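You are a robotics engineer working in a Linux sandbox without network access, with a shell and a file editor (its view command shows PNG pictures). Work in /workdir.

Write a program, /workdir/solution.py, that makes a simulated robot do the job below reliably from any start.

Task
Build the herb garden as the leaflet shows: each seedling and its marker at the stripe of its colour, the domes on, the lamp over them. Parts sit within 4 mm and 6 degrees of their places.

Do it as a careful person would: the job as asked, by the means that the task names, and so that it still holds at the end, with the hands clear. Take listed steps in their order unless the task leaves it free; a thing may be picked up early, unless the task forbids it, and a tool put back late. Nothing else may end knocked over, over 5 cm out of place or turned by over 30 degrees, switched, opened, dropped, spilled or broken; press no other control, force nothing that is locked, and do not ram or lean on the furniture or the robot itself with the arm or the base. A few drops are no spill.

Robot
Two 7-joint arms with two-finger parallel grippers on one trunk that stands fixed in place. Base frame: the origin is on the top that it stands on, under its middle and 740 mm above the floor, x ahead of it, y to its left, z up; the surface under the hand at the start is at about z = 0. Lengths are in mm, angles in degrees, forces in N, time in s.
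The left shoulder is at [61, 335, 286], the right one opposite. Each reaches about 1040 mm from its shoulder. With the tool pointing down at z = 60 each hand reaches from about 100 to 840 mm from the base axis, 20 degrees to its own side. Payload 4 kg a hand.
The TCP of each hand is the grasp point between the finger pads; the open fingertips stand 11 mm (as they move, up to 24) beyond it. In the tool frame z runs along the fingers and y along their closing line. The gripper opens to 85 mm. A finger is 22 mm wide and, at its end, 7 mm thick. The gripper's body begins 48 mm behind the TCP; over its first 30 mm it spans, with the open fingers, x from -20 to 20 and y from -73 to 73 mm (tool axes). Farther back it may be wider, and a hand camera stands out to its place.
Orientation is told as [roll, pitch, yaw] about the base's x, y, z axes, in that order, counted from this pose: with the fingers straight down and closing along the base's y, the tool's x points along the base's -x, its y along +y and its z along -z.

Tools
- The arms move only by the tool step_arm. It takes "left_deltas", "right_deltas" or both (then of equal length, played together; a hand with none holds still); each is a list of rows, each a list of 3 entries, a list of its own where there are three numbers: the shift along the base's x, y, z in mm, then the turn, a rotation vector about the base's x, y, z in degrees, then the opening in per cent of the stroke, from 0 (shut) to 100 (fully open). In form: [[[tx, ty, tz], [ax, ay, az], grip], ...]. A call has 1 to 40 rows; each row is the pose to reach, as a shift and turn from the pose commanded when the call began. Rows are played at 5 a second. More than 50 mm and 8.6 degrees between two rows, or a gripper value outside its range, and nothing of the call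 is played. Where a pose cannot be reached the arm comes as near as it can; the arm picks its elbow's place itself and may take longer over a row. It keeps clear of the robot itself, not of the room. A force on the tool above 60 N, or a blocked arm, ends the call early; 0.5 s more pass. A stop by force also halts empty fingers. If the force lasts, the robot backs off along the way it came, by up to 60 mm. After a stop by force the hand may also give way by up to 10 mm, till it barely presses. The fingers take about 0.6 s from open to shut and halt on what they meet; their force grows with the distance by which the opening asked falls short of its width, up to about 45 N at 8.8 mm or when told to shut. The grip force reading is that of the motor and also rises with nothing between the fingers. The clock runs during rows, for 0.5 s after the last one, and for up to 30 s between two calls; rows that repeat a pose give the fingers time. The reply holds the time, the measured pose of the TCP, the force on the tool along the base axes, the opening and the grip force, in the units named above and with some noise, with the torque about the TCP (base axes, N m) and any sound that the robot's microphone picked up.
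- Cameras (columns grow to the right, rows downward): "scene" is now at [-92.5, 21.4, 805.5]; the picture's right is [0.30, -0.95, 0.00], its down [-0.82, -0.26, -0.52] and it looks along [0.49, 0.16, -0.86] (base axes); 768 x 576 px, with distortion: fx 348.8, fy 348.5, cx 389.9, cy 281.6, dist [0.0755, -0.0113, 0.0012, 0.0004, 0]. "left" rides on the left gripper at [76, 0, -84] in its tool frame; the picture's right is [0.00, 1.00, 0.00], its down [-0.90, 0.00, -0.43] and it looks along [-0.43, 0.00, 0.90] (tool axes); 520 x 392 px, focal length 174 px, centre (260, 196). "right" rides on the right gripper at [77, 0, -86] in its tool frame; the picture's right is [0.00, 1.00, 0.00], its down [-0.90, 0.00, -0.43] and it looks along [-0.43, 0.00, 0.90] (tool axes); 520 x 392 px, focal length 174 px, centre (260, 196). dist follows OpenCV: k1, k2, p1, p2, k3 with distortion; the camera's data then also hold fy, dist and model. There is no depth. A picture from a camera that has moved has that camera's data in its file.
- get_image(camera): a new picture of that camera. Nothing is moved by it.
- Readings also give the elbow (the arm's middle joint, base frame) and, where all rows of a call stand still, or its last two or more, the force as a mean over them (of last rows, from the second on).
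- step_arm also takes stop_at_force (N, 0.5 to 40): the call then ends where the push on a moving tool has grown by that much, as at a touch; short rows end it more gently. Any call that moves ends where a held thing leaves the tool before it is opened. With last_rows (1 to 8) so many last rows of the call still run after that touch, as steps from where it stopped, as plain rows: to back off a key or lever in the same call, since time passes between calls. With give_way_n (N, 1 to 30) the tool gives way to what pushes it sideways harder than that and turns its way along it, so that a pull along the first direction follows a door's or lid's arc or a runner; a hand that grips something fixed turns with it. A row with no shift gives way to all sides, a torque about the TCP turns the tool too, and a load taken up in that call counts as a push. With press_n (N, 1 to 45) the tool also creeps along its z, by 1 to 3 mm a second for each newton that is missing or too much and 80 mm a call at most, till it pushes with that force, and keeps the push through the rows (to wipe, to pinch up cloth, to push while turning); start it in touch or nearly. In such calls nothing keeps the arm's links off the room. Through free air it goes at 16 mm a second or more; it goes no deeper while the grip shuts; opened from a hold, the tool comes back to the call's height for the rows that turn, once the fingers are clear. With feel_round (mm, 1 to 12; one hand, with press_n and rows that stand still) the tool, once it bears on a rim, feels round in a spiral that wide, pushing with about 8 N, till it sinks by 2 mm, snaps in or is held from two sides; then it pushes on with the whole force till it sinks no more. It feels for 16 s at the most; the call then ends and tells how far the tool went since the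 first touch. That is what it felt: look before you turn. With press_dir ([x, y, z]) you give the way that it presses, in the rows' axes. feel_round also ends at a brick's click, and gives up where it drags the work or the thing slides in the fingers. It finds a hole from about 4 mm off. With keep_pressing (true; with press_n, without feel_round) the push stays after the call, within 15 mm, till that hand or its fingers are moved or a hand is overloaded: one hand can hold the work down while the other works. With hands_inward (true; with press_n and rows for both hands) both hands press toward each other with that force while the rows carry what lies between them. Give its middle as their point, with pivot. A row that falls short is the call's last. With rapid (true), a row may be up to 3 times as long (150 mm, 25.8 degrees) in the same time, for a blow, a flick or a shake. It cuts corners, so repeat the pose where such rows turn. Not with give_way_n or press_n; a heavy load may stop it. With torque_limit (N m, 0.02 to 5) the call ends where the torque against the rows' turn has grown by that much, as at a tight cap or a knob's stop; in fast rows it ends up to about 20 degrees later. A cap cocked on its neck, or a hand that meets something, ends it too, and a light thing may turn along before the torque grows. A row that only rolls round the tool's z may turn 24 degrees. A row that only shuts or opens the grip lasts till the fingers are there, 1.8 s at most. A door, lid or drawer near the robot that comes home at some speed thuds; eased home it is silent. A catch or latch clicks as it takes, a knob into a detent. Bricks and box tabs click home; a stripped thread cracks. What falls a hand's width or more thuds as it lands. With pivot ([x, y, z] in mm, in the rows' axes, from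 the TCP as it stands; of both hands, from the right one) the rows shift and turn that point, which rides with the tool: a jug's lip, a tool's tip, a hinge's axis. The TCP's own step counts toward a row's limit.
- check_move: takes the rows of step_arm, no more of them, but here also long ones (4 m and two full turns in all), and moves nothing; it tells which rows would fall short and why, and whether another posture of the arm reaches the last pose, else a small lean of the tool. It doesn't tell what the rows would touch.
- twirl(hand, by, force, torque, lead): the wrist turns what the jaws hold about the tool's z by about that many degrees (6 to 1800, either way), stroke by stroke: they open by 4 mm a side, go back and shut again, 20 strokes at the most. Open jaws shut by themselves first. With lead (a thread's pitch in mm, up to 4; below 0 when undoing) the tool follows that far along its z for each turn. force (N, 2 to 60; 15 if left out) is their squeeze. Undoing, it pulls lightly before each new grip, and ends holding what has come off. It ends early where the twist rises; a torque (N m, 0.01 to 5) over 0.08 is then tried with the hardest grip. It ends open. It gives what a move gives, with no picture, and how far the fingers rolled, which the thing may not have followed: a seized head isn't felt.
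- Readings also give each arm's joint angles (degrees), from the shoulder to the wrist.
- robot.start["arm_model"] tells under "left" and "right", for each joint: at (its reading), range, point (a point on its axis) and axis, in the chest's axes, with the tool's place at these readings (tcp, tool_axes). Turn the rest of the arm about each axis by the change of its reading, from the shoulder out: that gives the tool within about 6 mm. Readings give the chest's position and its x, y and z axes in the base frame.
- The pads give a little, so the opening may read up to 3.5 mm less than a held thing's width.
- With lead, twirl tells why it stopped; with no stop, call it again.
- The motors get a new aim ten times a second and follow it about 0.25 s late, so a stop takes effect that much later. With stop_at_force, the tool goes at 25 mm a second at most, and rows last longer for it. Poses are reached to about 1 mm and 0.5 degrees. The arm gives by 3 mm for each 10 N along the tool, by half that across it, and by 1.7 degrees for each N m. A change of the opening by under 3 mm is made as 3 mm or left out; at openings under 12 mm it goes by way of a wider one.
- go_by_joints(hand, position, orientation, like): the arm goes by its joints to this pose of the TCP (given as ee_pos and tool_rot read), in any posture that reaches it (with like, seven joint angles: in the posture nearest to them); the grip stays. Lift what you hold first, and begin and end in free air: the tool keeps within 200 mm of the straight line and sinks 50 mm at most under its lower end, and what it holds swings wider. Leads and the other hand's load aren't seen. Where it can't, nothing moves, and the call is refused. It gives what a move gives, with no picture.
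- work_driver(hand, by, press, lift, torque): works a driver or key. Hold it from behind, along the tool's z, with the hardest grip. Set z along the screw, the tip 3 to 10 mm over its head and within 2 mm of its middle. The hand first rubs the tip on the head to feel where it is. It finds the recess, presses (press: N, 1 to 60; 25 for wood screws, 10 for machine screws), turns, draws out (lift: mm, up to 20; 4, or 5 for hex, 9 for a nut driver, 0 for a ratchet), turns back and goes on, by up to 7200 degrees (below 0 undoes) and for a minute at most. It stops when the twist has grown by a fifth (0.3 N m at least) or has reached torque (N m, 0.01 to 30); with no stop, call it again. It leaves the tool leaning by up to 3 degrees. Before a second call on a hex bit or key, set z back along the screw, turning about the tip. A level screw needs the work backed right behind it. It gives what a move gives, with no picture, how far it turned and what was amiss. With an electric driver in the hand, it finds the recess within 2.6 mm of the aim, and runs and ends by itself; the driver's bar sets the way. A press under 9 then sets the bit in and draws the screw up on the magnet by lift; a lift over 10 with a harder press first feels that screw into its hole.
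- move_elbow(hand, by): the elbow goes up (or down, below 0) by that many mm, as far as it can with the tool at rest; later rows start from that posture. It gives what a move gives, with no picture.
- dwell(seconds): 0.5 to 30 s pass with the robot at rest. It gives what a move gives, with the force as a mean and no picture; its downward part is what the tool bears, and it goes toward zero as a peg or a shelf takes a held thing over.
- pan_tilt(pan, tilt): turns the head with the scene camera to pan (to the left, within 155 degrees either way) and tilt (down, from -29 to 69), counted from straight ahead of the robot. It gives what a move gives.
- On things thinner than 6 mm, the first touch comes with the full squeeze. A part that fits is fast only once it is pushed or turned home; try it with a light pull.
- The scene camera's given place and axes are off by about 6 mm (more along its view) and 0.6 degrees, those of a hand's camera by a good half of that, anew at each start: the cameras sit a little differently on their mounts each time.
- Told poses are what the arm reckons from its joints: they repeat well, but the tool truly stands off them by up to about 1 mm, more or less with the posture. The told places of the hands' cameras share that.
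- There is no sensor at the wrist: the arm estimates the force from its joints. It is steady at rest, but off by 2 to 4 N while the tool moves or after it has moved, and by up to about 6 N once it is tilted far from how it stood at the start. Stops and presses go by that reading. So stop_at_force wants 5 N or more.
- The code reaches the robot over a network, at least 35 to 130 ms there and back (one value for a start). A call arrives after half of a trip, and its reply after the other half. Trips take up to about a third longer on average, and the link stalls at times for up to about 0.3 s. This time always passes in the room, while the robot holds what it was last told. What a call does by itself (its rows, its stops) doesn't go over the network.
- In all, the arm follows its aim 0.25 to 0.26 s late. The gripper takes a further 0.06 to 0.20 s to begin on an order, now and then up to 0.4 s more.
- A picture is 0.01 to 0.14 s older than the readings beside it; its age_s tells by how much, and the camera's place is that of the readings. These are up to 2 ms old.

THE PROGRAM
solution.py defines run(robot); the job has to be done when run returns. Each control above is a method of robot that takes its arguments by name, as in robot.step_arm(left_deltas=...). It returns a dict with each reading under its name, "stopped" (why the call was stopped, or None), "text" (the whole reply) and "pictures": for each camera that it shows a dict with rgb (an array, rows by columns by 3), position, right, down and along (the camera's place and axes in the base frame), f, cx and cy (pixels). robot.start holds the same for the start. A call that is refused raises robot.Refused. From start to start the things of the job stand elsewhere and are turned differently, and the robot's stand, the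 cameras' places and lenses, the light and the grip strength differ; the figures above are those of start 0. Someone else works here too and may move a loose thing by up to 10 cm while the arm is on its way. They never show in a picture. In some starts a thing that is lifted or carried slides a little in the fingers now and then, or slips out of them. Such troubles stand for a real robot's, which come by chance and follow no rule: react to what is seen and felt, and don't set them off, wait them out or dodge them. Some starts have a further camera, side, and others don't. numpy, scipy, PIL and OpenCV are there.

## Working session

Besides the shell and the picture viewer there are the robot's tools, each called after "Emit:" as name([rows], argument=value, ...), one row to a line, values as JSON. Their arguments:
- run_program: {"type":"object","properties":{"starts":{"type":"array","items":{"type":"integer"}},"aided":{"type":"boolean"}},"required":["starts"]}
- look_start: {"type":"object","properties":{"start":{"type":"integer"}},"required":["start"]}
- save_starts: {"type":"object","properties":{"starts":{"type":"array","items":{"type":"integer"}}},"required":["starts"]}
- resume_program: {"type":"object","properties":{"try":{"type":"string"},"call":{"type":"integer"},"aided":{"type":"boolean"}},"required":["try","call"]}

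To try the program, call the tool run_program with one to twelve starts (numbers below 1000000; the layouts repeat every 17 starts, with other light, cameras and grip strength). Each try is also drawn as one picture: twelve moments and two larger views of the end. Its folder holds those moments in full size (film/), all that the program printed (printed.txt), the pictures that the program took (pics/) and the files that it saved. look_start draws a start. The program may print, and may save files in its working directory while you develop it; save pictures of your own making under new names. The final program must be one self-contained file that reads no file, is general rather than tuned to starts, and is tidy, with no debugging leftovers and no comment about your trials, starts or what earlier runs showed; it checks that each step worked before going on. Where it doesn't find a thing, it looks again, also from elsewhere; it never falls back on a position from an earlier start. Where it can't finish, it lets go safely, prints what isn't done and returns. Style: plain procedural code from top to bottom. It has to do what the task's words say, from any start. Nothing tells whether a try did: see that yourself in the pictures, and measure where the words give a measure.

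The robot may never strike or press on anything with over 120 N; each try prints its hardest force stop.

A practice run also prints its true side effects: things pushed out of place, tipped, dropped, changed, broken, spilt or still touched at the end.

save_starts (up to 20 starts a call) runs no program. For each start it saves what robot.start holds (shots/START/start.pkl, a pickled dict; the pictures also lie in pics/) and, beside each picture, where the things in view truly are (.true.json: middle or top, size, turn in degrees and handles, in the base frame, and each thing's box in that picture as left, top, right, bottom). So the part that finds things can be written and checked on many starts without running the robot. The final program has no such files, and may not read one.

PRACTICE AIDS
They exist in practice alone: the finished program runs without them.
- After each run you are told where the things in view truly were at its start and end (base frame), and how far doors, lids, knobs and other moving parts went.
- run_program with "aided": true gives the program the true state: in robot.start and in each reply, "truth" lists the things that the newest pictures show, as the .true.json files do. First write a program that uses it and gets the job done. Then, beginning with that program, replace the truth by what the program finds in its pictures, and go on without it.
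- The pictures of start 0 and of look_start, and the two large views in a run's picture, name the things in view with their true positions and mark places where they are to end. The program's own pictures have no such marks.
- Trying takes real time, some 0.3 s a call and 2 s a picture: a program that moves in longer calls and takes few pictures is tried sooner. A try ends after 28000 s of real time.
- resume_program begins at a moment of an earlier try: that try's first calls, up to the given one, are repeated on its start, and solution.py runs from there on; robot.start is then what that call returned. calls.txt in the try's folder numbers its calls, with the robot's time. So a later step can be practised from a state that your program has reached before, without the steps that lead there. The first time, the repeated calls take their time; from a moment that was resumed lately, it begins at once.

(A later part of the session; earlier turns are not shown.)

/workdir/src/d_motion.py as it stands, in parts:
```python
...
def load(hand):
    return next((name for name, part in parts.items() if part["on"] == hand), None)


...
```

```bash
cd /workdir && cat src/d_motion.py src/e_survey.py
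```

```text
# ---------------------------------------------------------------- where the parts are

def relocate(name, T):
    """Give a part a new pose; whatever sits on it goes along."""
    change = T @ inverse(parts[name]["pose"])
    for other, part in parts.items():
        if part["on"] == name:
            relocate(other, change @ part["pose"])
    parts[name]["pose"] = T


def root(name):
    """The lowest part of the stack that a part belongs to."""
    return root(parts[name]["on"]) if parts[name]["on"] in parts else name


def load(hand):
    return next((name for name, part in parts.items() if part["on"] == hand), None)


def held(hand):
    """The pose of a hand's load in its tool frame."""
    return inverse(state["tool"][hand]) @ parts[load(hand)]["pose"]


# ---------------------------------------------------------------- room round the arms

def partner(hand):
    return HANDS[1 - HANDS.index(hand)]


def room(points, names):
    """How far each point is from the table, the walls, the clutter and those of these parts that rest."""
    distance = np.minimum(points[:, 2], clutter_distance(points))
    for part in (parts[name] for name in names if name not in carried()):
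        local, corners = apply(inverse(part["pose"]), points), corners_of(part["model"])
        close = np.flatnonzero(((local > corners.min(0) - 60) & (local < corners.max(0) + 60)).all(1))
        for piece in solids(part["model"]):
            gaps = (local[close] @ piece["planes"][:, :3].T + piece["planes"][:, 3]).max(1, initial=-99.)
            distance[close] = np.minimum(distance[close], gaps)
    return np.minimum(distance, -off_table(points, walls=True))


def arm_points(hand, T, elbow=None):
    """Points along the upper arm, the forearm and the hand, ending at the camera."""
    _, upright, wrist = posture(hand, T)
    joints = [SHOULDER[hand], upright if elbow is None else elbow, wrist, T[:3, 3] - 30 * T[:3, 2]]
    links = [np.linspace(a, b, 5)[1:] for a, b in zip(joints, joints[1:])]
    return np.vstack(links + [apply(T, [60., 0., -110.])])


def margins(hand, poses, width, cargo=()):
    """For each tool pose, the room to spare at many points of the hand, its cargo and the arm."""
    pads, links = finger_spans(width)
    groups = [(skin(pads, 8), 0.), (skin(links, 14), 3.), (skin(HAND_BODY, 20), 9.), (np.reshape(cargo, (-1, 3)), 0.)]
    points = np.vstack([group for group, _ in groups])
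    needs = np.concatenate([np.full(len(group), need) for group, need in groups])
    spare = room(np.vstack([apply(T, points) for T in poses]), parts).reshape(len(poses), -1) - needs
    arms = np.vstack([arm_points(hand, T)[3:10] for T in poses])
    fixed = np.minimum(norm(arms[:, :2]) + 20, norm(arms[:, :2] - SHOULDER[partner(hand)][:2]) - 20)
    around = np.minimum.reduce([fixed - 40, clutter_distance(arms), -off_table(arms, walls=True)]) - 65
    return np.hstack([spare, around.reshape(len(poses), -1)])


def cargo_points(name):
    """Points on the edges of a part, in its own frame."""
    return np.vstack([piece["corners"] if piece["edges"] is None else piece["edges"][:, :3]
                      for piece in parts[name]["model"]])


def arm_gap(hand, poses, other_pose):
    """The least gap between an arm at these poses and the other arm at its pose."""
    mine = np.vstack([arm_points(hand, T) for T in poses])
    return norm(mine[:, None] - arm_points(partner(hand), other_pose)).min() - 130


# ---------------------------------------------------------------- moving

def take_readings(reply):
    """Note where the tools are. The aim, from which rows count, is drawn toward the measured pose."""
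    state["reply"] = reply
    for hand in HANDS:
        T = pose(*reply[hand + "_ee_pos"], *reply[hand + "_tool_rot"][::-1]) @ TOLD_DOWN
        if load(hand):
            relocate(load(hand), T @ held(hand))
        error = difference(state["aim"].get(hand, T), T)
        state["tool"][hand], state["aim"][hand] = T, displaced(T, -0.7 * error * (norm(error) < 2.))


def width_of(hand):
    return state["reply"][hand + "_grip_width"]


def follow(hand, poses, **options):
    """Lead the tool through these poses; returns why it was stopped, if it was."""
    for first in range(0, len(poses), 40):
        steps = [difference(state["aim"][hand], T).tolist() for T in poses[first:first + 40]]
        rows = [[step[:3], step[3:], state["grip"][hand]] for step in steps]
        state["aim"][hand] = poses[first + len(rows) - 1]
        take_readings(state["robot"].step_arm(**{hand + "_deltas": rows}, **options))
        if state["reply"]["stopped"]:
            break
    return state["reply"]["stopped"]


def spaced(path, step, turn):
    """Poses along a path from 0 to 1, at most step and turn apart."""
    fine = [path(u) for u in np.linspace(0., 1., 9)]
    gaps = np.array([difference(A, B) for A, B in zip(fine, fine[1:])])
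    count = int(8 * max(norm(gaps[:, :3]).max() / step, norm(gaps[:, 3:]).max() / turn)) + 1
    return [path(k / count) for k in range(1, count + 1)]


def line(A, B, step):
    return spaced(lambda u: displaced(A, u * difference(A, B)), step, min(step, 7.))


def slide(hand, goal, step=30., **options):
    return follow(hand, line(state["aim"][hand], goal, step), **options)


def creep(hand, goal, step=5., force=10.):
    """Go straight to a pose slowly, stopping at a touch."""
    return slide(hand, goal, step, stop_at_force=force)


def set_grip(hand, width):
    state["grip"][hand] = float(np.clip(100 * width / STROKE, 0., 100.))
    follow(hand, [state["aim"][hand]] * 2)


def route(hand, goal):
    """The lowest free way to a pose: up, round the shoulder and down; None if there is none."""
    start, name = state["tool"][hand], load(hand)
    cargo = apply(held(hand), cargo_points(name)) if name else ()
    width = max(width_of(hand), state["grip"][hand] * STROKE / 100)
    given = margins(hand, [start, goal], width, cargo).min(0) - 3
    a, b, best, most = to_polar(hand, start), to_polar(hand, goal), None, 0.
    for height, radii in itertools.product(np.arange(max(a[2], b[2]), 520., 35.), ((0, 999), (300, 400), (480, 999))):
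        reach = np.sqrt(700 ** 2 - (height + 24) ** 2)
        vias = [np.r_[p[0], min(np.clip(p[1], *radii), reach), height, p[3:]] for p in (a, b)]
        poses = []
        for p, q in zip([a] + vias, vias + [b]):
            if norm(q - p) > 0.5:
                poses += spaced(lambda u: from_polar(hand, p + u * (q - p)), 36. if name else 44., 7.5)
                poses.append(poses[-1])
        poses = poses[:-1] or [goal]
        if max(strain(hand, T) for T in poses) < 100 + strain(hand, start):
            spare = margins(hand, poses, width, cargo).min(0)
            tightest = spare[spare < given].min(initial=20.)
            if tightest > most + 2:
                best, most = poses, tightest
            if most >= 18:
                break
    return best


def make_way(hand, poses):
    """Park the other arm clear of these poses of a hand."""
    other = partner(hand)
    poses = poses[::2] + [poses[-1], state["tool"][hand]]
    heading = np.clip(to_polar(other, state["tool"][other])[3], -90., 90.)
    best, way = arm_gap(hand, poses, state["tool"][other]), None
    for azimuth in range(0, 101, 20):
        spot = from_polar(other, [SIDE[other] * azimuth, 320., 330., heading, 0., 0.])
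        gap = arm_gap(hand, poses, spot)
        if best < 110 and gap > best + 10 and margins(other, [spot], STROKE).min() > 10:
            found = route(other, spot)
            if found and arm_gap(other, found, state["tool"][hand]) > 20:
                best, way = gap, found
    if way:
        follow(other, way)
    if arm_gap(hand, poses, state["tool"][other]) < 0:
        raise RuntimeError("the other arm is in the way")


def go_by_joints(hand, goal):
    orientation = Rotation.from_matrix((goal @ TOLD_DOWN)[:3, :3]).as_euler("xyz", degrees=True)
    take_readings(state["robot"].go_by_joints(hand=hand, position=goal[:3, 3].tolist(), orientation=orientation.tolist(),
                                              like=posture(hand, goal)[0].tolist()))


def raise_elbow(hand):
    """Bring an elbow that has wandered sideways back to the top."""
    T = state["tool"][hand]
    drift = np.array(state["reply"][hand + "_elbow"]) - posture(hand, T)[1]
    if norm(drift) > 100 or drift[1] * SIDE[hand] > 45:
        high = raised(T, max(0., 280. - T[2, 3]))
        if strain(hand, high) < 100 and margins(hand, [high], STROKE).min() > 40:
            slide(hand, high, 44.)
            go_by_joints(hand, high)


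def travel(hand, goal):
    """Take a hand through free air to a pose."""
    if not load(hand):
        raise_elbow(hand)
    poses = route(hand, goal)
    if poses is None:
        raise RuntimeError(f"no free way for the {hand} hand")
    make_way(hand, poses)
    stopped = follow(hand, poses)
    if stopped or norm(difference(state["tool"][hand], goal)[:3]) > 10:
        raise RuntimeError(f"the {hand} hand did not arrive: {stopped or 'out of reach'}")


def snapshot(hand):
    view = make_view(hand, state["robot"].get_image(camera=hand)["pictures"][hand], width_of(hand))
    carve(view)
    return view


# ---------------------------------------------------------------- looking round

def look_at(point, distance, hands=HANDS, earlier=()):
    """Take a picture of a point from a free place, and from another side than the earlier views."""
    options = []
    for hand, heading, lean in itertools.product(hands, range(0, 360, 20), (-15., 0., 15.)):
        T = pose(yaw=heading, pitch=lean) @ CAMERA_AHEAD
        T[:3, 3] = point - apply(T @ inverse(state["tool_in_camera"][hand]), [0., -0.1 * distance, distance])
        away = difference(state["tool"][hand], T)
        likeness = sum(max(0., 100. - norm(difference(view["tool"], T)[3:])) for view in earlier)
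        options.append((strain(hand, T) + 0.01 * norm(away[:3]) + 0.02 * norm(away[3:]) + 0.1 * (likeness + abs(lean)),
                        hand, T))
    for _, hand, T in sorted(options, key=lambda option: option[0]):
        if strain(hand, T) < 60 and margins(hand, [T], STROKE).min() > 25 and route(hand, T):
            state["grip"][hand] = 100.
            travel(hand, T)
            return snapshot(hand)
    return None


def hiding_places(near):
    """Points of the table to look at: unexplained low things first, then a grid, the nearest first."""
    clutter_distance(np.zeros((1, 3)))
    heights = (state["clutter"] < 0).sum(2)
    labels, count = ndimage.label(heights > 0)
    lumps = [GRID_CORNER[:2] + CELL * np.argwhere(labels == i).mean(0) for i in range(1, count + 1)
             if heights[labels == i].max() * CELL < 150]
    grid = np.array(list(itertools.product(np.arange(80., 800., 220.), np.arange(-880., 900., 220.))))
    spots = sorted(grid[off_table(grid) < 0], key=lambda spot: norm(spot - near[:2]))
    return [np.r_[spot, 30.] for spot in lumps + spots]


def missing():
    return [name for kind in WANTED for name in names_of(kind) if name not in parts]


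def survey_from_above():
    """Bring both arms into their upright posture and picture the table from above."""
    for hand in sorted(HANDS, key=lambda hand: SIDE[hand] * state["tool"][hand][1, 3]):
        go_by_joints(hand, from_polar(hand, [0., 330., 330., -SIDE[hand] * 100., 0., 0.]))
    views = [snapshot(hand) for hand in HANDS]
    for hand in HANDS:
        travel(hand, from_polar(hand, [-SIDE[hand] * 40., 400., 340., 0., 0., 0.]))
        views.append(snapshot(hand))
        for y in (60., 280., 500., 720.):
            row = (pose(x, SIDE[hand] * y, 355.) @ CAMERA_AHEAD for x in np.arange(640., 380., -20.))
            lookout = next((T for T in row if strain(hand, T) < 6 and margins(hand, [T], STROKE).min() > 25), None)
            if lookout is not None and route(hand, lookout):
                travel(hand, lookout)
                views.append(snapshot(hand))
        travel(hand, from_polar(hand, [0., 330., 340., 0., 0., 0.]))
        views.append(snapshot(hand))
    return views


def read_colours(views, name, patches):
    """The herb whose colour each of three patches on a part has; by hue, purple < red < yellow."""
    for attempt in range(5):
        hues = [[], [], []]
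        for view, (i, patch) in itertools.product(views, enumerate(patches)):
            area = paint(view, [patch], parts[name]["pose"], np.zeros(view["clear"].shape, np.uint8)) > 0
            hue, strength, _ = cv2.cvtColor(view["image"], cv2.COLOR_RGB2HSV)[area & view["clear"]].T
            hues[i] += list(wrap(hue[strength > 0.25]))
        if min(map(len, hues)) > 30:
            middles = [np.median(hue) for hue in hues]
            if np.diff(np.sort(middles)).min() > 12:
                return [("thyme", "basil", "chives")[rank] for rank in np.argsort(np.argsort(middles))]
        view = look_at(apply(parts[name]["pose"], patches[1]["middle"]), 260., earlier=views[len(views) - attempt:])
        views += [view] if view else []
    raise RuntimeError(f"the colours on the {name} cannot be read")


def survey():
    """Find every part, calibrate the cameras and read the colours; returns the herbs in the deck's order."""
    views = survey_from_above()
    take_stock(views)
    adjust(views, 2.)
    for view in views:
        carve(view)
    for spot in hiding_places(np.array([300., 0.])):
        view = missing() and look_at(spot, 330.)
        if view:
            views.append(view)
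            take_stock(views)
    if missing():
        raise RuntimeError("not found: " + ", ".join(missing()))
    for hand in HANDS:
        close = []
        for distance in (250., 230., 250.):
            view = look_at(apply(parts["tank"]["pose"], [0., 0., 40.]), distance, [hand], close)
            close += [view] if view else []
        views += close
    calibrate(views)
    state["calibrated"] = True
    stripes = [box((x - 17, x + 17), (STRIPE_Y - 5, STRIPE_Y + 5), (5, 6)) for x in STATIONS]
    herbs = read_colours(views, "deck", stripes)
    markers = read_colours(views, "full rack", MODELS["full rack"][2:])
    rack = parts.pop("full rack")["pose"]
    parts["rack"] = dict(model=MODELS["rack"], pose=rack, on=None)
    contents = [(herb + " marker", pose(x, 0., 8.)) for herb, x in zip(markers, RACK_SLOTS)]
    for name, place in contents + [("post", pose(RACK_POST, 0., 6.))]:
        parts[name] = dict(model=MODELS[name], pose=rack @ place, on="rack")
    return herbs
```

```bash
cd /workdir && cat src/f_job.py; cat tmp/hook.py; cat build.py
```

```text
# ---------------------------------------------------------------- keeping track of the parts

NEARBY = (3., 3., 0.7, 0.15, 0.15, 1.5)
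IN_PLACE = (2., 2., 2., 2., 2., 2.)
FIRM, SHIFTED, TURNED = (1., 0.6, 1., 0.4, 1., 0.4), (5., 0.6, 5., 0.4, 1.5, 0.4), (6., 0.6, 6., 0.4, 10., 0.4)


def kind_of(name):
    return name.rstrip(" 123").split()[-1]


def recognise(view, name, spread, frame=None):
    """Fit a part from where it is thought to be; the merit says how well edges and colour agree."""
    model, others = parts[name]["model"], all_but(name)
    found = fit(view, model, parts[name]["pose"], spread, others, frame)
    share = 1. if kind_of(name) == "dome" and parts[name]["on"] else colour_share(view, model, found["pose"], others)
    found["merit"] = min(found["support"], share + 0.1) * (found["count"] > 15)
    return found


def move_stack(name, T):
    """Give a part a new pose, and with it the stack that it belongs to."""
    base = root(name)
    relocate(base, T @ inverse(parts[name]["pose"]) @ parts[base]["pose"])


def spot(view, name):
    """Update a resting part from a view, also where it has been moved; whether the view shows it."""
    model, before = parts[name]["model"], parts[name]["pose"]
    best = recognise(view, name, NEARBY)
    if best["merit"] < 0.5:
        strangers = [other for other in parts if root(other) != root(name)]
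        turns = 1 if name.rstrip(" 123") in ROUND else 20
        for _, T in search(view, model, [before], turns, silhouettes(view, strangers), 3, (before[:3, 3], 250.)):
            move_stack(name, T)
            move_stack(name, recognise(view, name, FROM_AFAR)["pose"])
            found = recognise(view, name, NEARBY)
            best = found if found["merit"] > best["merit"] + 0.1 else best
    move_stack(name, best["pose"] if best["merit"] > 0.35 else before)
    return best["merit"] > 0.35


def review(view, around):
    """Update the loose parts near a point that the view shows well."""
    for name, part in parts.items():
        near = norm(part["pose"][:2, 3] - around[:2]) < 280
        if near and part["on"] is None and name != "robot" and (name != "tank" or parts["deck"]["on"] != "tank"):
            if share_in_sight(view, part["model"], part["pose"], all_but(name)) > 0.7:
                spot(view, name)


def find(name):
    """Look for a part, first where it was and then all over the table."""
    views, last = [], parts[name]["pose"][:3, 3] + [0., 0., 25.]
    for point in [last, last] + hiding_places(last):
        view = look_at(point, 300., earlier=views[-1:])
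        if view:
            views.append(view)
            if spot(view, name):
                return
    raise RuntimeError("it is nowhere to be seen")


def measure_load(view):
    """Update the pose of the part in the fingers, where it may have slid; thin cups are squeezed there."""
    hand, name = view["hand"], load(view["hand"])
    part, grip = parts[name], view["tool"] @ pose(z=fingertip(width_of(hand)) - 8)
    narrowing = (width_of(hand) + 0.7) / part["width"] if kind_of(name) in ("pot", "dome") else 1.
    squeeze = inverse(part["hold"]) @ np.diag([1., narrowing, 1., 1.]) @ part["hold"]
    start, best = view["tool"] @ part["hold"] @ squeeze, None
    for spread in (FIRM, SHIFTED, TURNED):
        found = fit(view, part["model"], start, spread, all_but(name), grip)
        found["hold"] = inverse(view["tool"]) @ found["pose"] @ inverse(squeeze)
        if best is None or (best["support"] < 0.75 and found["support"] > best["support"] + 0.15):
            part["hold"], best = part["hold"] if best is None else found["hold"], found
    if best["support"] < 0.3:
        raise RuntimeError("it does not sit in the fingers as it should")
    relocate(name, state["tool"][hand] @ best["hold"])


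# ---------------------------------------------------------------- choosing a grasp

# Where the fingertips meet a part, its width there and the sides on which the camera may stand.
ALL_ROUND = range(0, 360, 15)
GRIPS = {
    "float": [((0, 0, 60), 7., ALL_ROUND)],
    "deck": [((x, -34, 8), 6., (90, 270)) for x in (40, -40)],
    "pot": [((0, 0, 42.5), 47., ALL_ROUND)],
    "seedling": [((0, 0, 49), 38., ALL_ROUND)],
    "marker": [((0, 0, 29), 4., (0, 180))],
    "dome": [((0, 0, 22), 56.6, ALL_ROUND)],
    "post": [((0, 0, 142), 14., (0, 90, 180, 270))],
    "lamp": [((0, y, 4), 24.8, (90, 270)) for y in (LAMP_ARM, 36)] + [((x, 0, 4), 32., (0, 180)) for x in (32, -32)],
}
# In how many directions a part fits its place, and how far it goes into it.
WAYS = {"float": 24, "deck": 1, "pot": 24, "seedling": 24, "marker": 2, "dome": 24, "post": 4, "lamp": 1}
DEPTH = {"float": 17., "deck": 30., "pot": 38., "seedling": 48., "marker": 22., "dome": 44., "post": 53., "lamp": 18.}
LEANS = (0., 15., -15., 30., -30., 45., -45.)
BEST_LEAN = {"marker": 20.}      # lets the camera see the stem under the flange
PICK_GAP, RELEASE_GAP = 16., 10.


def grasp_pose(grip, width, heading, lean):
    """The tool's pose in the part's frame; a leaning pad meets the part near its lower corner."""
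    shift = 6 * np.clip(lean / 25, -1, 1)
    rise = (11 - abs(shift)) * abs(np.sin(np.radians(lean)))
    return pose(grip[0], grip[1], grip[2] + rise, heading, lean) @ CAMERA_AHEAD @ pose(-shift, 0., -fingertip(width))


def awkwardness(hand, T, width):
    """A cost for coming straight down to a pose; over 100 where it cannot be done."""
    azimuth, radius = to_polar(hand, T)[:2]
    cost = max(strain(hand, T), strain(hand, raised(T, 90.)))
    cost += 0.02 * max(0., radius - 480) + 0.1 * max(0., abs(azimuth) - 55)
    if cost < 100:
        spare = margins(hand, [raised(T, height) for height in (0., 6., 35., 90., 150.)], width).min(1)
        cost += 100 * (spare.min() < 0.3) + 5 * max(0., 7. - spare[1:].min())
    return cost


def seatings(hand, name, seat, in_hand, width):
    """The cost, the part's turn and the tool's heading for each way to set a part down."""
    options = []
    for turn in np.linspace(0., 360., WAYS[kind_of(name)], endpoint=False):
        T = seat @ pose(yaw=turn) @ inverse(in_hand)
        options.append((awkwardness(hand, T, width + RELEASE_GAP), turn, to_polar(hand, T)[3]))
    return options


def choose_grasp(name, start, seat):
    """The hand, grasp and width that serve best both at a part's start and at its seat; None if none does."""
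    least, best = 100., None
    for lean, hand, (rank, (grip, width, headings)) in itertools.product(LEANS, HANDS, enumerate(GRIPS[kind_of(name)])):
        ends, now = None, to_polar(hand, state["tool"][hand])[3]
        for heading in headings:
            grasp = grasp_pose(grip, width, heading, lean)
            facing = to_polar(hand, start @ grasp)[3]
            cost = 0.25 * abs(lean - BEST_LEAN.get(kind_of(name), 0.)) + rank + 0.01 * abs(facing - now)
            cost += awkwardness(hand, start @ grasp, width + PICK_GAP) if cost < least else 0.
            if cost < least:
                if ends is None or WAYS[kind_of(name)] != len(headings):
                    ends = seatings(hand, name, seat, inverse(grasp), width)
                cost += min(end + 0.015 * abs(there - facing) for end, _, there in ends)
                if cost < least:
                    least, best = cost, (hand, grasp, width)
    return best


def halfway_place(name, seat):
    """A free place on the table to which the part can be taken, and from which it can reach its seat."""
    start, outline_points = parts[name]["pose"], cargo_points(name)
    spots = sorted(itertools.product(np.arange(140., 560., 60.), np.arange(-660., 700., 60.)),
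                   key=lambda spot: norm(spot - start[:2, 3]) + 0.5 * norm(spot - seat[:2, 3]))
    others, tried = all_but(name), 0
    for (x, y), yaw in itertools.product(spots, np.arange(0., 360. / WAYS[kind_of(name)], 45.)):
        place = pose(x, y, 0., yaw)
        if tried < 40 and room(apply(place, outline_points * [1, 1, 0]) + [0., 0., 25.], others).min() > 24:
            tried += 1
            if choose_grasp(name, start, place) and choose_grasp(name, place, seat):
                return place
    raise RuntimeError("no hand can take it to its place")


# ---------------------------------------------------------------- picking up and setting in

def skyline(point):
    """The height that clears the garden near a point, and all loose parts anywhere."""
    near = norm(point[:2] - parts["tank"]["pose"][:2, 3]) < 300
    return max([85.] + [top(name) for name in parts if near and root(name) == "tank" and name != "post"])


def check_hold(hand):
    if abs(width_of(hand) - parts[load(hand)]["width"] + 1.) > 3. + 0.02 * width_of(hand):
        raise RuntimeError(f"the fingers stand {width_of(hand):.1f} mm apart and do not hold it")


def pick_up(name, hand, grasp, width):
    """Look at a part from above, take it with this grasp and lift it."""
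    planned = parts[name]["pose"] @ grasp
    state["grip"][hand] = 100 * (width + PICK_GAP) / STROKE
    travel(hand, raised(planned, max(45., skyline(planned[:3, 3]) + 40 - planned[2, 3])))
    view = snapshot(hand)
    review(view, planned[:3, 3])
    if not spot(view, name):
        find(name)
        raise RuntimeError("it had to be looked for")
    goal = parts[name]["pose"] @ grasp
    if norm(difference(planned, goal)) > 12 or margins(hand, [goal], width + PICK_GAP).min() < -0.7:
        raise RuntimeError("it is not where it was first seen")
    slide(hand, raised(goal, state["tool"][hand][2, 3] - goal[2, 3]))
    if creep(hand, raised(goal, 4.)):
        raise RuntimeError("the fingers met something on the way down")
    if not spot(snapshot(hand), name) or norm(difference(goal, parts[name]["pose"] @ grasp)[:3]) > 6:
        raise RuntimeError("it is not between the fingers")
    slide(hand, parts[name]["pose"] @ grasp, 3.)
    set_grip(hand, 0.)
    off = difference(np.eye(4), inverse(state["tool"][hand]) @ parts[name]["pose"] @ grasp)
    hold = twist(off * [1, 0, 1, 0, 1, 0]) @ inverse(grasp)
    parts[name].update(on=hand, pose=state["tool"][hand] @ hold, hold=hold, width=width)
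    check_hold(hand)
    withdraw(hand, 60.)
    check_hold(hand)


def take_aim(hand, host):
    """Measure in one picture the part in the fingers and the part that is to take it."""
    check_hold(hand)
    view = snapshot(hand)
    measure_load(view)
    if host != "robot" and not spot(view, host):
        raise RuntimeError(f"the {host} is not where it was")


def set_in(hand, name, host, seat):
    """Carry the part over its seat, lower it home and let go."""
    depth, width = DEPTH[kind_of(name)] if host != "robot" else 0., parts[name]["width"]
    for _ in range(4):
        heading = to_polar(hand, state["tool"][hand])[3]
        options = seatings(hand, name, parts[host]["pose"] @ seat, held(hand), width)
        cost, turn, _ = min(options, key=lambda option: option[0] + 0.015 * abs(option[2] - heading))
        if cost >= 100:
            raise RuntimeError("its place cannot be reached with this hold")
        planned = parts[host]["pose"] @ seat @ pose(yaw=turn)
        hover = max(depth + 25, skyline(planned[:3, 3]) + 18 - planned[2, 3])
        travel(hand, raised(planned, hover) @ inverse(held(hand)))
        take_aim(hand, host)
        if norm(difference(planned, parts[host]["pose"] @ seat @ pose(yaw=turn))) < 12:
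            break
    seat = seat @ pose(yaw=turn)
    slide(hand, over_seat(hand, host, seat, hover - 10))
    if creep(hand, over_seat(hand, host, seat, depth + 6)):
        raise RuntimeError("it met something above its place")
    lower_home(hand, host, seat, depth)
    set_grip(hand, width + RELEASE_GAP)
    parts[name].update(on=host if host != "robot" else None, pose=parts[host]["pose"] @ seat)
    withdraw(hand, 55.)


def over_seat(hand, host, seat, height):
    """The tool's pose at which its load is this high above a seat."""
    return raised(parts[host]["pose"] @ seat, height) @ inverse(held(hand))


def corner_first(hand, host, seat):
    """Dip one corner of the deck into the tank, draw it against the walls and level the deck.

    Returns the seat as it then lies.
    """
    corner = pose(-135., -57.5)
    for shift, z, pitch, roll in ((0., 18., 0., 0.), (2.5, 14., 0., 0.), (2.5, 4., -1.9, 4.5), (-1.3, 4., -1.9, 4.5),
                                  (-1.3, 4., -1.9, 0.), (-1.1, 4., 0., 0.)):
        tipped = seat @ corner @ pose(shift, shift, z, 0., pitch, roll) @ inverse(corner)
        goal = over_seat(hand, host, tipped, 0.)
        if follow(hand, spaced(lambda u: displaced(state["aim"][hand], u * difference(state["aim"][hand], goal)), 2.5, 1.),
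                  stop_at_force=8.):
            return None
    return seat @ pose(-0.8, -0.8)


def lower_home(hand, host, seat, depth):
    """Lower the load to a touch. Where that comes too high, lift it, measure anew and try a little aside."""
    name = load(hand)
    for attempt in range(10):
        take_aim(hand, host)
        reach, angle = 0.5 * np.sqrt(max(attempt - 1, 0)), 2.4 * attempt
        tried = seat @ pose(reach * np.cos(angle), reach * np.sin(angle))
        slide(hand, over_seat(hand, host, tried, depth + 3), 3.)
        if name == "deck" and host == "tank":
            tried = corner_first(hand, host, tried)
        if tried is not None:
            creep(hand, over_seat(hand, host, tried, -8.), 2.5, 7.)
        height = parts[name]["pose"][2, 3] - (parts[host]["pose"] @ seat)[2, 3]
        print("   depth", attempt, difference(parts[host]["pose"] @ seat, parts[name]["pose"]).round(1))
        if tried is not None and height < 5:
            return
        if 1.5 < abs(height - depth) < 8 and kind_of(name) in ("marker", "post"):
            sight = parts[name]["pose"][:3, 3] - (state["tool"][hand] @ inverse(state["tool_in_camera"][hand]))[:3, 3]
            relocate(name, displaced(parts[name]["pose"], sight * (depth - height) / sight[2]))
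            parts[name]["hold"] = held(hand)
        slide(hand, raised(state["aim"][hand], max(depth - height, 0.) + 4), 4.)
    raise RuntimeError("it does not go into its place")


def withdraw(hand, height):
    """Go straight up, gently at first."""
    here = state["aim"][hand]
    follow(hand, line(here, raised(here, 12.), 5.) + line(raised(here, 12.), raised(here, height), 18.))


def check_seated(hand, name, host, seat):
    """Measure in a new picture how the part sits."""
    view = snapshot(hand)
    spot(view, host)
    found = recognise(view, name, IN_PLACE)
    print("   seated", name, round(found["support"], 2), difference(parts[name]["pose"], found["pose"]).round(1))


def free_hands():
    """Set down whatever a hand still holds, let go and rise clear."""
    for hand in HANDS:
        name = load(hand)
        if name:
            parts[name]["on"] = None
        set_grip(hand, max(width_of(hand) + RELEASE_GAP, 20.))
        if state["tool"][hand][2, 3] < 200:
            withdraw(hand, 70.)


# ---------------------------------------------------------------- the job

FLOAT_Z, DECK_Z, POT_Z, SEEDLING_Z, MARKER_Z, DOME_Z, POST_Z, LAMP_Z = 8., 52., -32., -28., -16., 9., 4., 178.


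def leaflet(herbs):
    """The leaflet's steps: each part, the part that takes it and its pose there."""
    stations = list(enumerate(zip(STATIONS, herbs), 1))
    return ([("float", "tank", pose(*RING, FLOAT_Z)), ("deck", "tank", pose(z=DECK_Z))]
            + [(f"pot {i}", "deck", pose(x, HOLE_Y, POT_Z)) for i, (x, _) in stations]
            + [(herb + " seedling", "deck", pose(x, HOLE_Y, SEEDLING_Z)) for _, (x, herb) in stations]
            + [(herb + " marker", "deck", pose(x, SLOT_Y, MARKER_Z)) for _, (x, herb) in stations]
            + [(f"dome {i}", "deck", pose(x, HOLE_Y, DOME_Z)) for i, (x, _) in stations]
            + [("post", "tank", pose(0., SOCKET_Y, POST_Z)), ("lamp", "tank", pose(0., SOCKET_Y - LAMP_ARM, LAMP_Z))])


def install(name, host, seat):
    """Put one part into its place; whether that worked."""
    for _ in range(4):
        try:
            choice = choose_grasp(name, parts[name]["pose"], parts[host]["pose"] @ seat)
            if choice:
                pick_up(name, *choice)
                set_in(choice[0], name, host, seat)
                check_seated(choice[0], name, host, seat)
                return True
            place = halfway_place(name, parts[host]["pose"] @ seat)
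            choice = choose_grasp(name, parts[name]["pose"], place)
            pick_up(name, *choice)
            set_in(choice[0], name, "robot", place)
        except RuntimeError as trouble:
            print(f"{name}: {trouble}")
            if carried():
                return False
            free_hands()
    return False


def begin(robot):
    state.update(robot=robot, tool={}, aim={}, grip={hand: 100. for hand in HANDS}, calibrated=False,
                 mount={hand: np.eye(4) for hand in HANDS}, free=np.zeros(len(GRID), bool),
                 bare=np.zeros(len(GRID), bool))
    parts.clear()
    parts["robot"] = dict(model=MODELS["robot"], pose=np.eye(4), on=None)
    take_readings(robot.start)
    state["tool_in_camera"] = {hand: inverse(told_camera(robot.start["pictures"][hand])) @ state["tool"][hand]
                               for hand in HANDS}


def run(robot):
    begin(robot)
    herbs = survey()
    for name, host, seat in leaflet(herbs):
        if not install(name, host, seat):
            print(f"Not done: the {name} and all steps after it.")
            return
    print("The herb garden is built.")


# ======== development hook
import pickle, time, base64, zlib, traceback
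LOG = dict(calls=0, t0=time.time(), pics=0, truth=None)
def snap_state():
    return dict(state={k: (np.packbits(v) if k in ('free', 'bare') else v) for k, v in state.items() if k not in ('robot', 'clutter', 'reply')},
                reply={k: v for k, v in state['reply'].items() if k not in ('pictures', 'truth')},
                parts={n: {k: v for k, v in p.items() if k not in ('sightings', 'model')} for n, p in parts.items()})
def load_state(d):
    state.update({k: (np.unpackbits(v)[:len(GRID)].astype(bool) if k in ('free', 'bare') else v) for k, v in d['state'].items()}, clutter=None, reply=d['reply'])
    parts.clear()
    for n, p in d['parts'].items(): parts[n] = dict(p, model=MODELS[n.rstrip(' 123')])
class Spy:
    def __init__(s, robot): s.r = robot; s.start = robot.start; s.Refused = robot.Refused
    def __getattr__(s, m):
        def f(**k):
            r = getattr(s.r, m)(**k); LOG['calls'] += 1
            if m == 'get_image':
                LOG['pic'] = r['pictures'][k['camera']]; LOG['truth'] = r.get('truth')
                pickle.dump(dict(snap_state(), hand=k['camera'], pic=LOG['pic'], truth=LOG['truth']), open(f"v_{LOG['calls']:04d}.pkl", 'wb'))
                print(f"  #{LOG['calls']} picture {k['camera']}")
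            elif m != 'check_move':
                h = k.get('hand') or ('left' if 'left_deltas' in k else 'right')
                print(f"  #{LOG['calls']} {m[:4]} {h[0]} t{r['t']:.0f} n{len(k.get(h + '_deltas', []))} {r[h + '_ee_pos']} {r[h + '_tool_rot']} F{r[h + '_wrist_force']} w{r[h + '_grip_width']} q{np.round(r[h + '_joint angles']).astype(int).tolist()} {(r['stopped'] or '')[:75]}")
            return r
        return f
def logged(fn, show):
    def g(*a, **k):
        t = time.time(); r = fn(*a, **k); show(r, time.time() - t, *a, **k); return r
    return g
def _rec(r, dt, view, name, spread, frame=None):
    d = difference(parts[name]['pose'], r['pose'])
    print(f"    rec {name} sp{spread[0]} m{r['merit']:.2f} s{r['support']:.2f} n{r['count']:.0f} d{d.round(1).tolist()}")
recognise = logged(recognise, _rec)
def measure_load(view, f=measure_load):
    h = view['hand']; n = load(h); a = parts[n]['hold']; sup = []
    def spy(*k, f=fit):
        r = f(*k); sup.append(round(r['support'], 2)); return r
    g = globals(); keep = g['fit']; g['fit'] = spy
    try: f(view)
    finally: g['fit'] = keep; print(f"    held {n} {np.array(sup).tolist()} d{difference(a, held(h)).round(1).tolist()}" + (' SLID' if parts[n]['hold'] is not a else ''))
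choose_grasp = logged(choose_grasp, lambda r, dt, name, start, seat: print(f"    grasp {name} " + (f"{r[0]} {to_polar(r[0], start @ r[1]).round().tolist()} at {r[1][:3, 3].round().tolist()}" if r else "NONE") + f" {dt:.1f}s"))
calibrate = logged(calibrate, lambda r, dt, v: print('    mounts', [difference(np.eye(4), state['mount'][h]).round(2).tolist() for h in HANDS], {n: (p['pose'][:2, 3].round(1).tolist(), round(float(bearing(p['pose'][:, 0])), 1), len(p.get('sightings', []))) for n, p in parts.items()}))
_install, _run, _survey = install, run, survey
def install(name, host, seat):
    if RESUME and name in RESUME['done']: return True
    print(f"== {name} call {LOG['calls']} t {state['reply']['t']:.0f} wall {time.time() - LOG['t0']:.0f}")
    pickle.dump(dict(snap_state(), done=list(LOG['done']), herbs=LOG['herbs'], calls=LOG['calls']), open(f"s_{name.replace(' ', '_')}.pkl", 'wb'))
    ok = _install(name, host, seat); LOG['done'].append(name)
    return ok
def survey():
    if RESUME:
        reply = state['reply']; load_state(RESUME); state.setdefault('aim', {}); take_readings(reply); LOG['done'] = list(RESUME['done']); LOG['herbs'] = RESUME['herbs']; LOG['calls'] = RESUME['calls']
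    else:
        LOG['done'] = []; LOG['herbs'] = _survey()
    return LOG['herbs']
def begin(robot, _begin=begin):
    if RESUME:
        state.update(robot=robot, reply=robot.start); return
    _begin(robot)
def run(robot):
    try: _run(Spy(robot))
    except Exception: print(traceback.format_exc())
    print(f"== end t {state['reply']['t']:.0f} wall {time.time() - LOG['t0']:.0f}")
import sys,glob,base64,zlib,pickle
src=''.join(open(f).read() for f in sorted(glob.glob('/workdir/src/*.py')))
args=sys.argv[1:]
if args!=['final']:
    src+=open('/workdir/tmp/hook.py').read()+'RESUME = None\n'
    for a in args:
        if a.endswith('.pkl'):
            raw=open(a,'rb').read(); print('resume at call',pickle.loads(raw)['calls'])
            src+='RESUME = pickle.loads(zlib.decompress(base64.b64decode(%r)))\n'%base64.b64encode(zlib.compress(raw)).decode()
        else: src+=open(a).read()
compile(src,'solution.py','exec'); open('/workdir/solution.py','w').write(src); print(len(src.splitlines()),'lines')
```

```bash
cd /workdir && ls runs runs/003_start1 runs/003_start1/pics runs/007_start1 runs/015*/ | head -150; ls start0 start0/pics; ls shots | head -30; cat tmp/dev.py tmp/show.py tmp/exp1.py tmp/ed.py
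```

```text
runs:
002_start1
003_start1
004_start1
005_start1
006_start1
007_start1
008_start0
008_start3
008_start5
009_start4
010_start4
011_start21
012_start21
013_start21
014_start18
014_start21
015_start21

runs/003_start1:
calls.txt
film
film.png
pics
printed.txt
solution.py
v_000_leaf.pkl
v_001_leaf.pkl
v_002_leaf.pkl
v_003_leaf.pkl
v_004_leaf.pkl
v_005_leaf.pkl
v_006_leaf.pkl
v_007_leaf.pkl
v_008_leaf.pkl
v_009_leaf.pkl
v_010_leaf.pkl
v_011_leaf.pkl
v_012_scene.pkl

runs/003_start1/pics:
000_left.json
000_left.png
000_right.json
000_right.png
000_scene.json
000_scene.png
000_side.json
000_side.png
003_left.json
003_left.png
005_left.json
005_left.png
008_left.json
008_left.png
010_left.json
010_left.png
012_left.json
012_left.png
015_left.json
015_left.png
017_left.json
017_left.png
019_left.json
019_left.png
021_left.json
021_left.png
024_left.json
024_left.png
026_left.json
026_left.png
028_left.json
028_left.png
031_scene.json
031_scene.png

runs/007_start1:
calls.txt
film
film.png
pics
printed.txt
solution.py
v_000_pot_pre.pkl
v_001_pot_grasp.pkl
v_002_pot_held.pkl
v_003_pot.pkl
v_004_pot.pkl
v_005_seed_pre.pkl
v_006_seed_grasp.pkl
v_007_seed_held.pkl
v_008_seed.pkl
v_009_dome_pre.pkl
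v_010_dome_grasp.pkl
v_011_dome_held.pkl
v_012_dome.pkl
v_013_dome.pkl
v_014_lamp_pre.pkl
v_015_lamp_grasp.pkl
v_016_lamp_held.pkl
v_017_lamp.pkl
v_018_lamp.pkl
v_019_marker_pre.pkl
v_020_marker_grasp.pkl
v_021_marker_held.pkl
v_022_marker.pkl
v_023_marker.pkl

runs/015_start21/:
calls.txt
film
film.png
pics
printed.txt
s_dome_1.pkl
solution.py
v_0125.pkl
v_0128.pkl
v_0134.pkl
v_0137.pkl
v_0141.pkl
v_0145.pkl
v_0149.pkl
v_0153.pkl
v_0157.pkl
v_0161.pkl
v_0165.pkl
v_0169.pkl
v_0173.pkl
start0:
pics

start0/pics:
000_left.json
000_left.png
000_right.json
000_right.png
000_scene.json
000_scene.png
0
1
10
11
12
13
14
15
16
2
3
4
5
6
7
8
9
import sys,glob,pickle,time; sys.path[:0]=['/workdir','/workdir/tmp']
exec(''.join(open(f).read() for f in sorted(glob.glob('/workdir/src/*.py'))))
exec(open('/workdir/tmp/hook.py').read()); RESUME=None
from truth import *
from mont import mont
def overlay(view,sc=1.7,names=None):
    im=cv2.resize(view['image'][:,:,::-1].astype(np.uint8),None,fx=sc,fy=sc,interpolation=cv2.INTER_CUBIC)
    for n in (parts if names is None else names):
        p=parts[n]; P,_=visible_edges(view,p['model'],p['pose'],all_but(n))
        for u in project(view,apply(p['pose'],P)): cv2.circle(im,(int((u[0]+.5)*sc),int((u[1]+.5)*sc)),0 if sc<2.5 else 1,(0,255,0),-1)
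    return im
def load_view(run,n):
    d=pickle.load(open(f'{run}/v_{n:04d}.pkl','rb')); load_state(d); LOG['truth']=d['truth']
    return make_view(d['hand'],d['pic'],width_of(d['hand']))
exec(open('/workdir/tmp/dev.py').read())
# show.py run scale x0 y0 x1 y1 n n n ...  (n with suffix r = raw)
run=sys.argv[1]; sc=float(sys.argv[2]); x0,y0,x1,y1=[int(int(a)*sc) for a in sys.argv[3:7]]
ims=[]
for a in sys.argv[7:]:
    v=load_view(run,int(a.rstrip('r'))); im=overlay(v,sc,[] if a.endswith('r') else None)[y0:y1,x0:x1].copy()
    cv2.putText(im,a,(5,20),0,.7,(0,255,255),2); ims.append(im)
mont(ims,'tmp/a.png',max(1,min(len(ims),1700//(x1-x0))))
_leaflet = leaflet
def leaflet(herbs):
    return [s for s in _leaflet(herbs) if s[0] in ('float', 'deck', 'pot 1', 'basil marker', 'dome 1', 'post', 'lamp')]
_set_in = set_in
def set_in(hand, name, host, seat):
    if name == 'post' and hand == 'left':
        r = state['robot']
        travel('right', from_polar('right', [0, 330, 330, -90, 0, 0]))
        slide(hand, raised(state['tool'][hand], 400 - state['tool'][hand][2, 3]))
        take_readings(r.go_by_joints(hand='left', position=[453., 224., 470.], orientation=[0., 0., 144.]))
        take_readings(r.go_by_joints(hand='right', position=[400., 150., 270.], orientation=[14.4, 89.5, -111.8], like=[97.9, 69.4, 63.1, 137.5, 175.4, 89.7, 123.2]))
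        r.get_image(camera='right'); r.get_image(camera='left')
        take_readings(r.go_by_joints(hand='left', position=[453., 224., 470.], orientation=[0., 0., 54.]))
        r.get_image(camera='right')
        slide('right', displaced(state['tool']['right'], [-20., -60., 20.]))
        go_by_joints('right', from_polar('right', [0, 330, 330, -90, 0, 0]))
        go_by_joints('left', from_polar('left', [0, 400, 430, 0, 0, 0]))
    _set_in(hand, name, host, seat)
def sub(f,a,b):
    f='/workdir/src/'+f if '/' not in f else f
    s=open(f).read(); assert s.count(a)==1,(f,s.count(a),a); open(f,'w').write(s.replace(a,b))
def between(f,a,b,new):
    f='/workdir/src/'+f if '/' not in f else f
    s=open(f).read(); i=s.index(a); j=s.index(b,i) if b else len(s); open(f,'w').write(s[:i]+new+s[j:])
A,B,C,D,E,F='a_frames.py','b_models.py','c_vision.py','d_motion.py','e_survey.py','f_job.py'
```

View /workdir/start0/pics/000_scene.png

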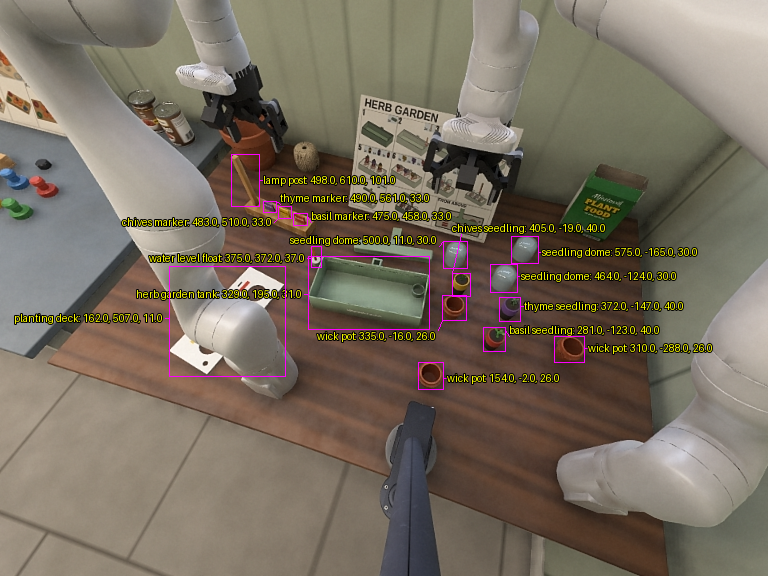

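```bash
cd /workdir && python3 -c "
import cv2,glob,numpy as np
fs=sorted(glob.glob('runs/003_start1/pics/0[0-2]*_left.png'))[1:]
ims=[cv2.imread(f)[:330] for f in fs]
for f,im in zip(fs,ims): cv2.putText(im,f[-12:-9],(5,20),0,.7,(0,255,255),2)
rows=[np.hstack(ims[i:i+3]) for i in range(0,12,3)]
cv2.imwrite('tmp/a.png',np.vstack(rows))
"
```

```text
(no output)
```

View /workdir/tmp/a.png

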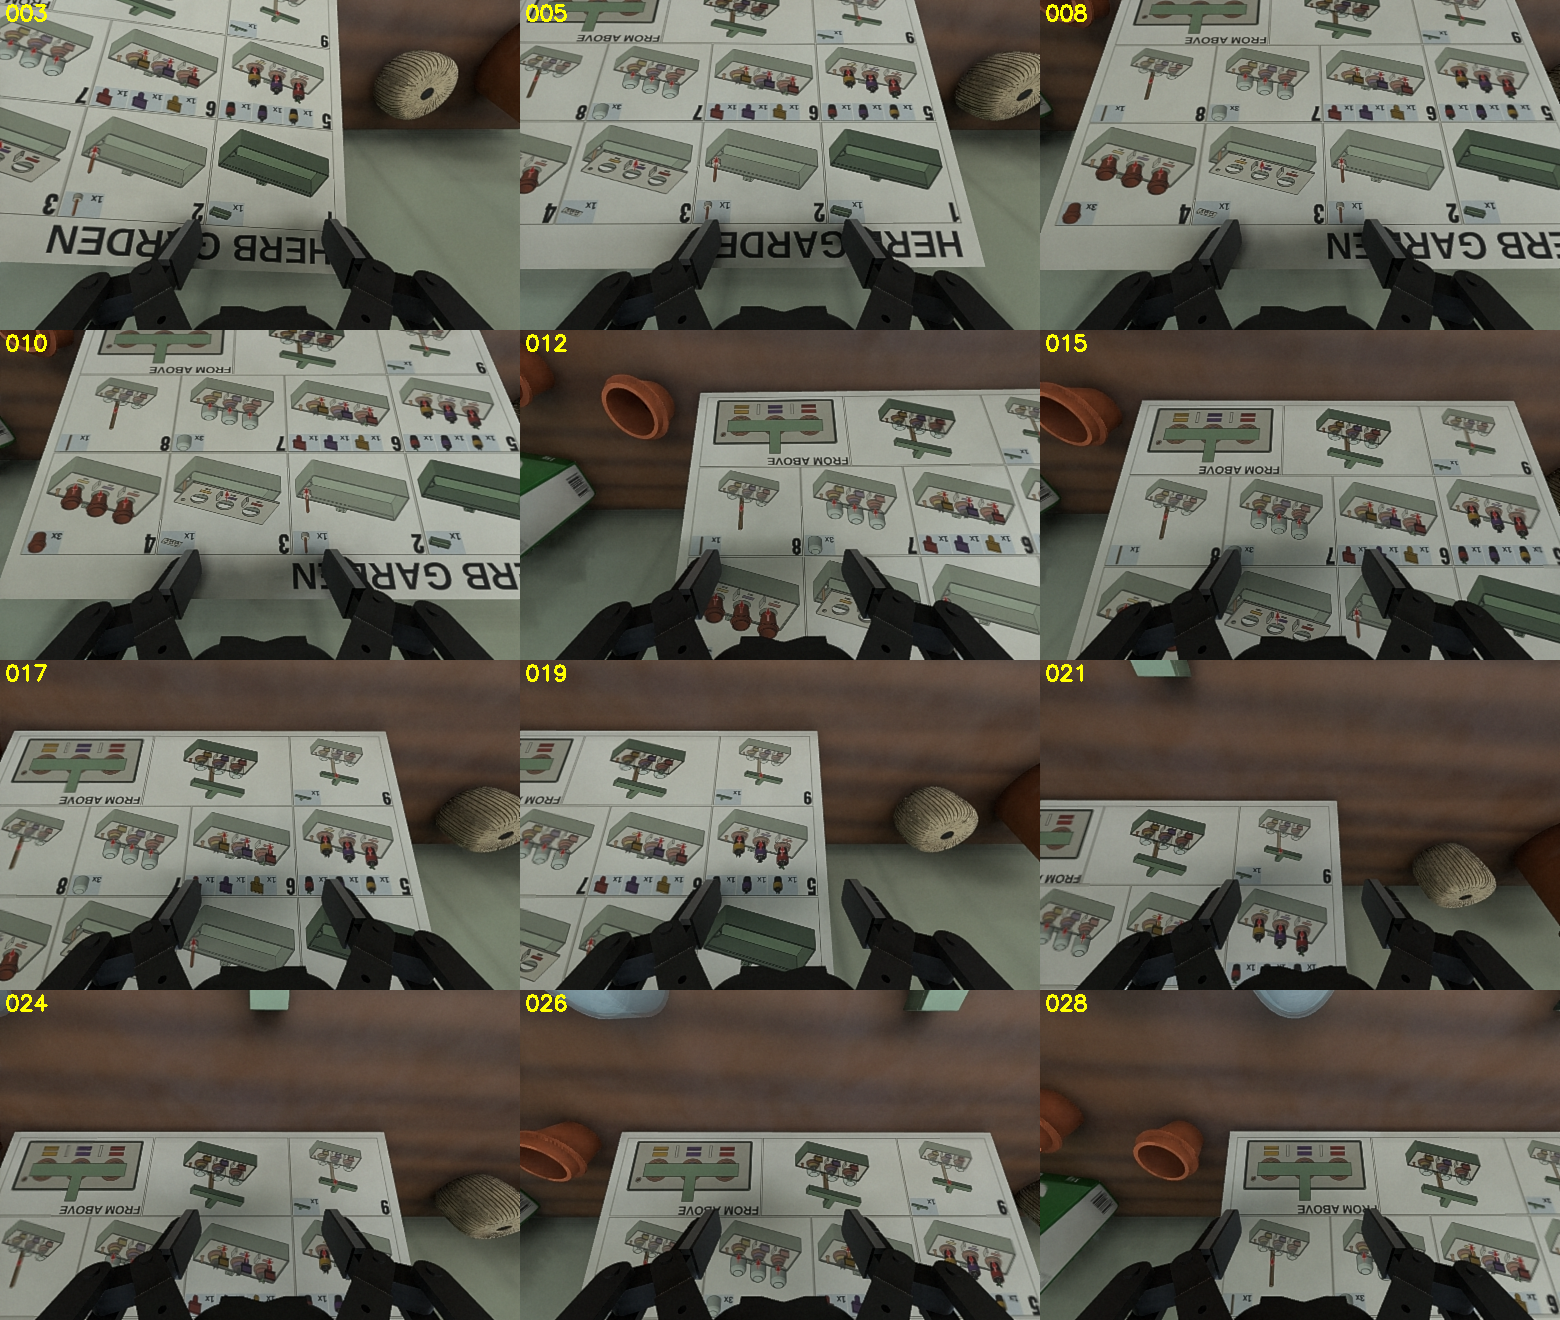

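```bash
cd /workdir && python3 -c "
import cv2,glob,numpy as np
def c(n,x0,y0,x1,y1):
    im=cv2.imread(f'runs/003_start1/pics/{n}_left.png')[y0:y1,x0:x1][::-1,::-1]
    return cv2.resize(cv2.convertScaleAbs(im,alpha=1.5),(800,640),interpolation=cv2.INTER_LANCZOS4)
cv2.imwrite('tmp/a.png',np.vstack([np.hstack([c('021',80,140,180,220),c('021',10,220,110,300)]),np.hstack([c('019',40,150,150,238),c('003',0,0,110,88)])]))
"; python3 - <<'E'
import cv2,numpy as np,pickle
ims=[]
for n in ['009_dome_pre','010_dome_grasp','011_dome_held','012_dome','013_dome','003_pot']:
    d=pickle.load(open(f'/workdir/runs/007_start1/v_{n}.pkl','rb'))
    print(n,type(d),list(d)[:8] if isinstance(d,dict) else len(d))
E
```

```text
009_dome_pre <class 'dict'> ['pic', 'read']
010_dome_grasp <class 'dict'> ['pic', 'read']
011_dome_held <class 'dict'> ['pic', 'read']
012_dome <class 'dict'> ['pic', 'read']
013_dome <class 'dict'> ['pic', 'read']
003_pot <class 'dict'> ['pic', 'read']
```

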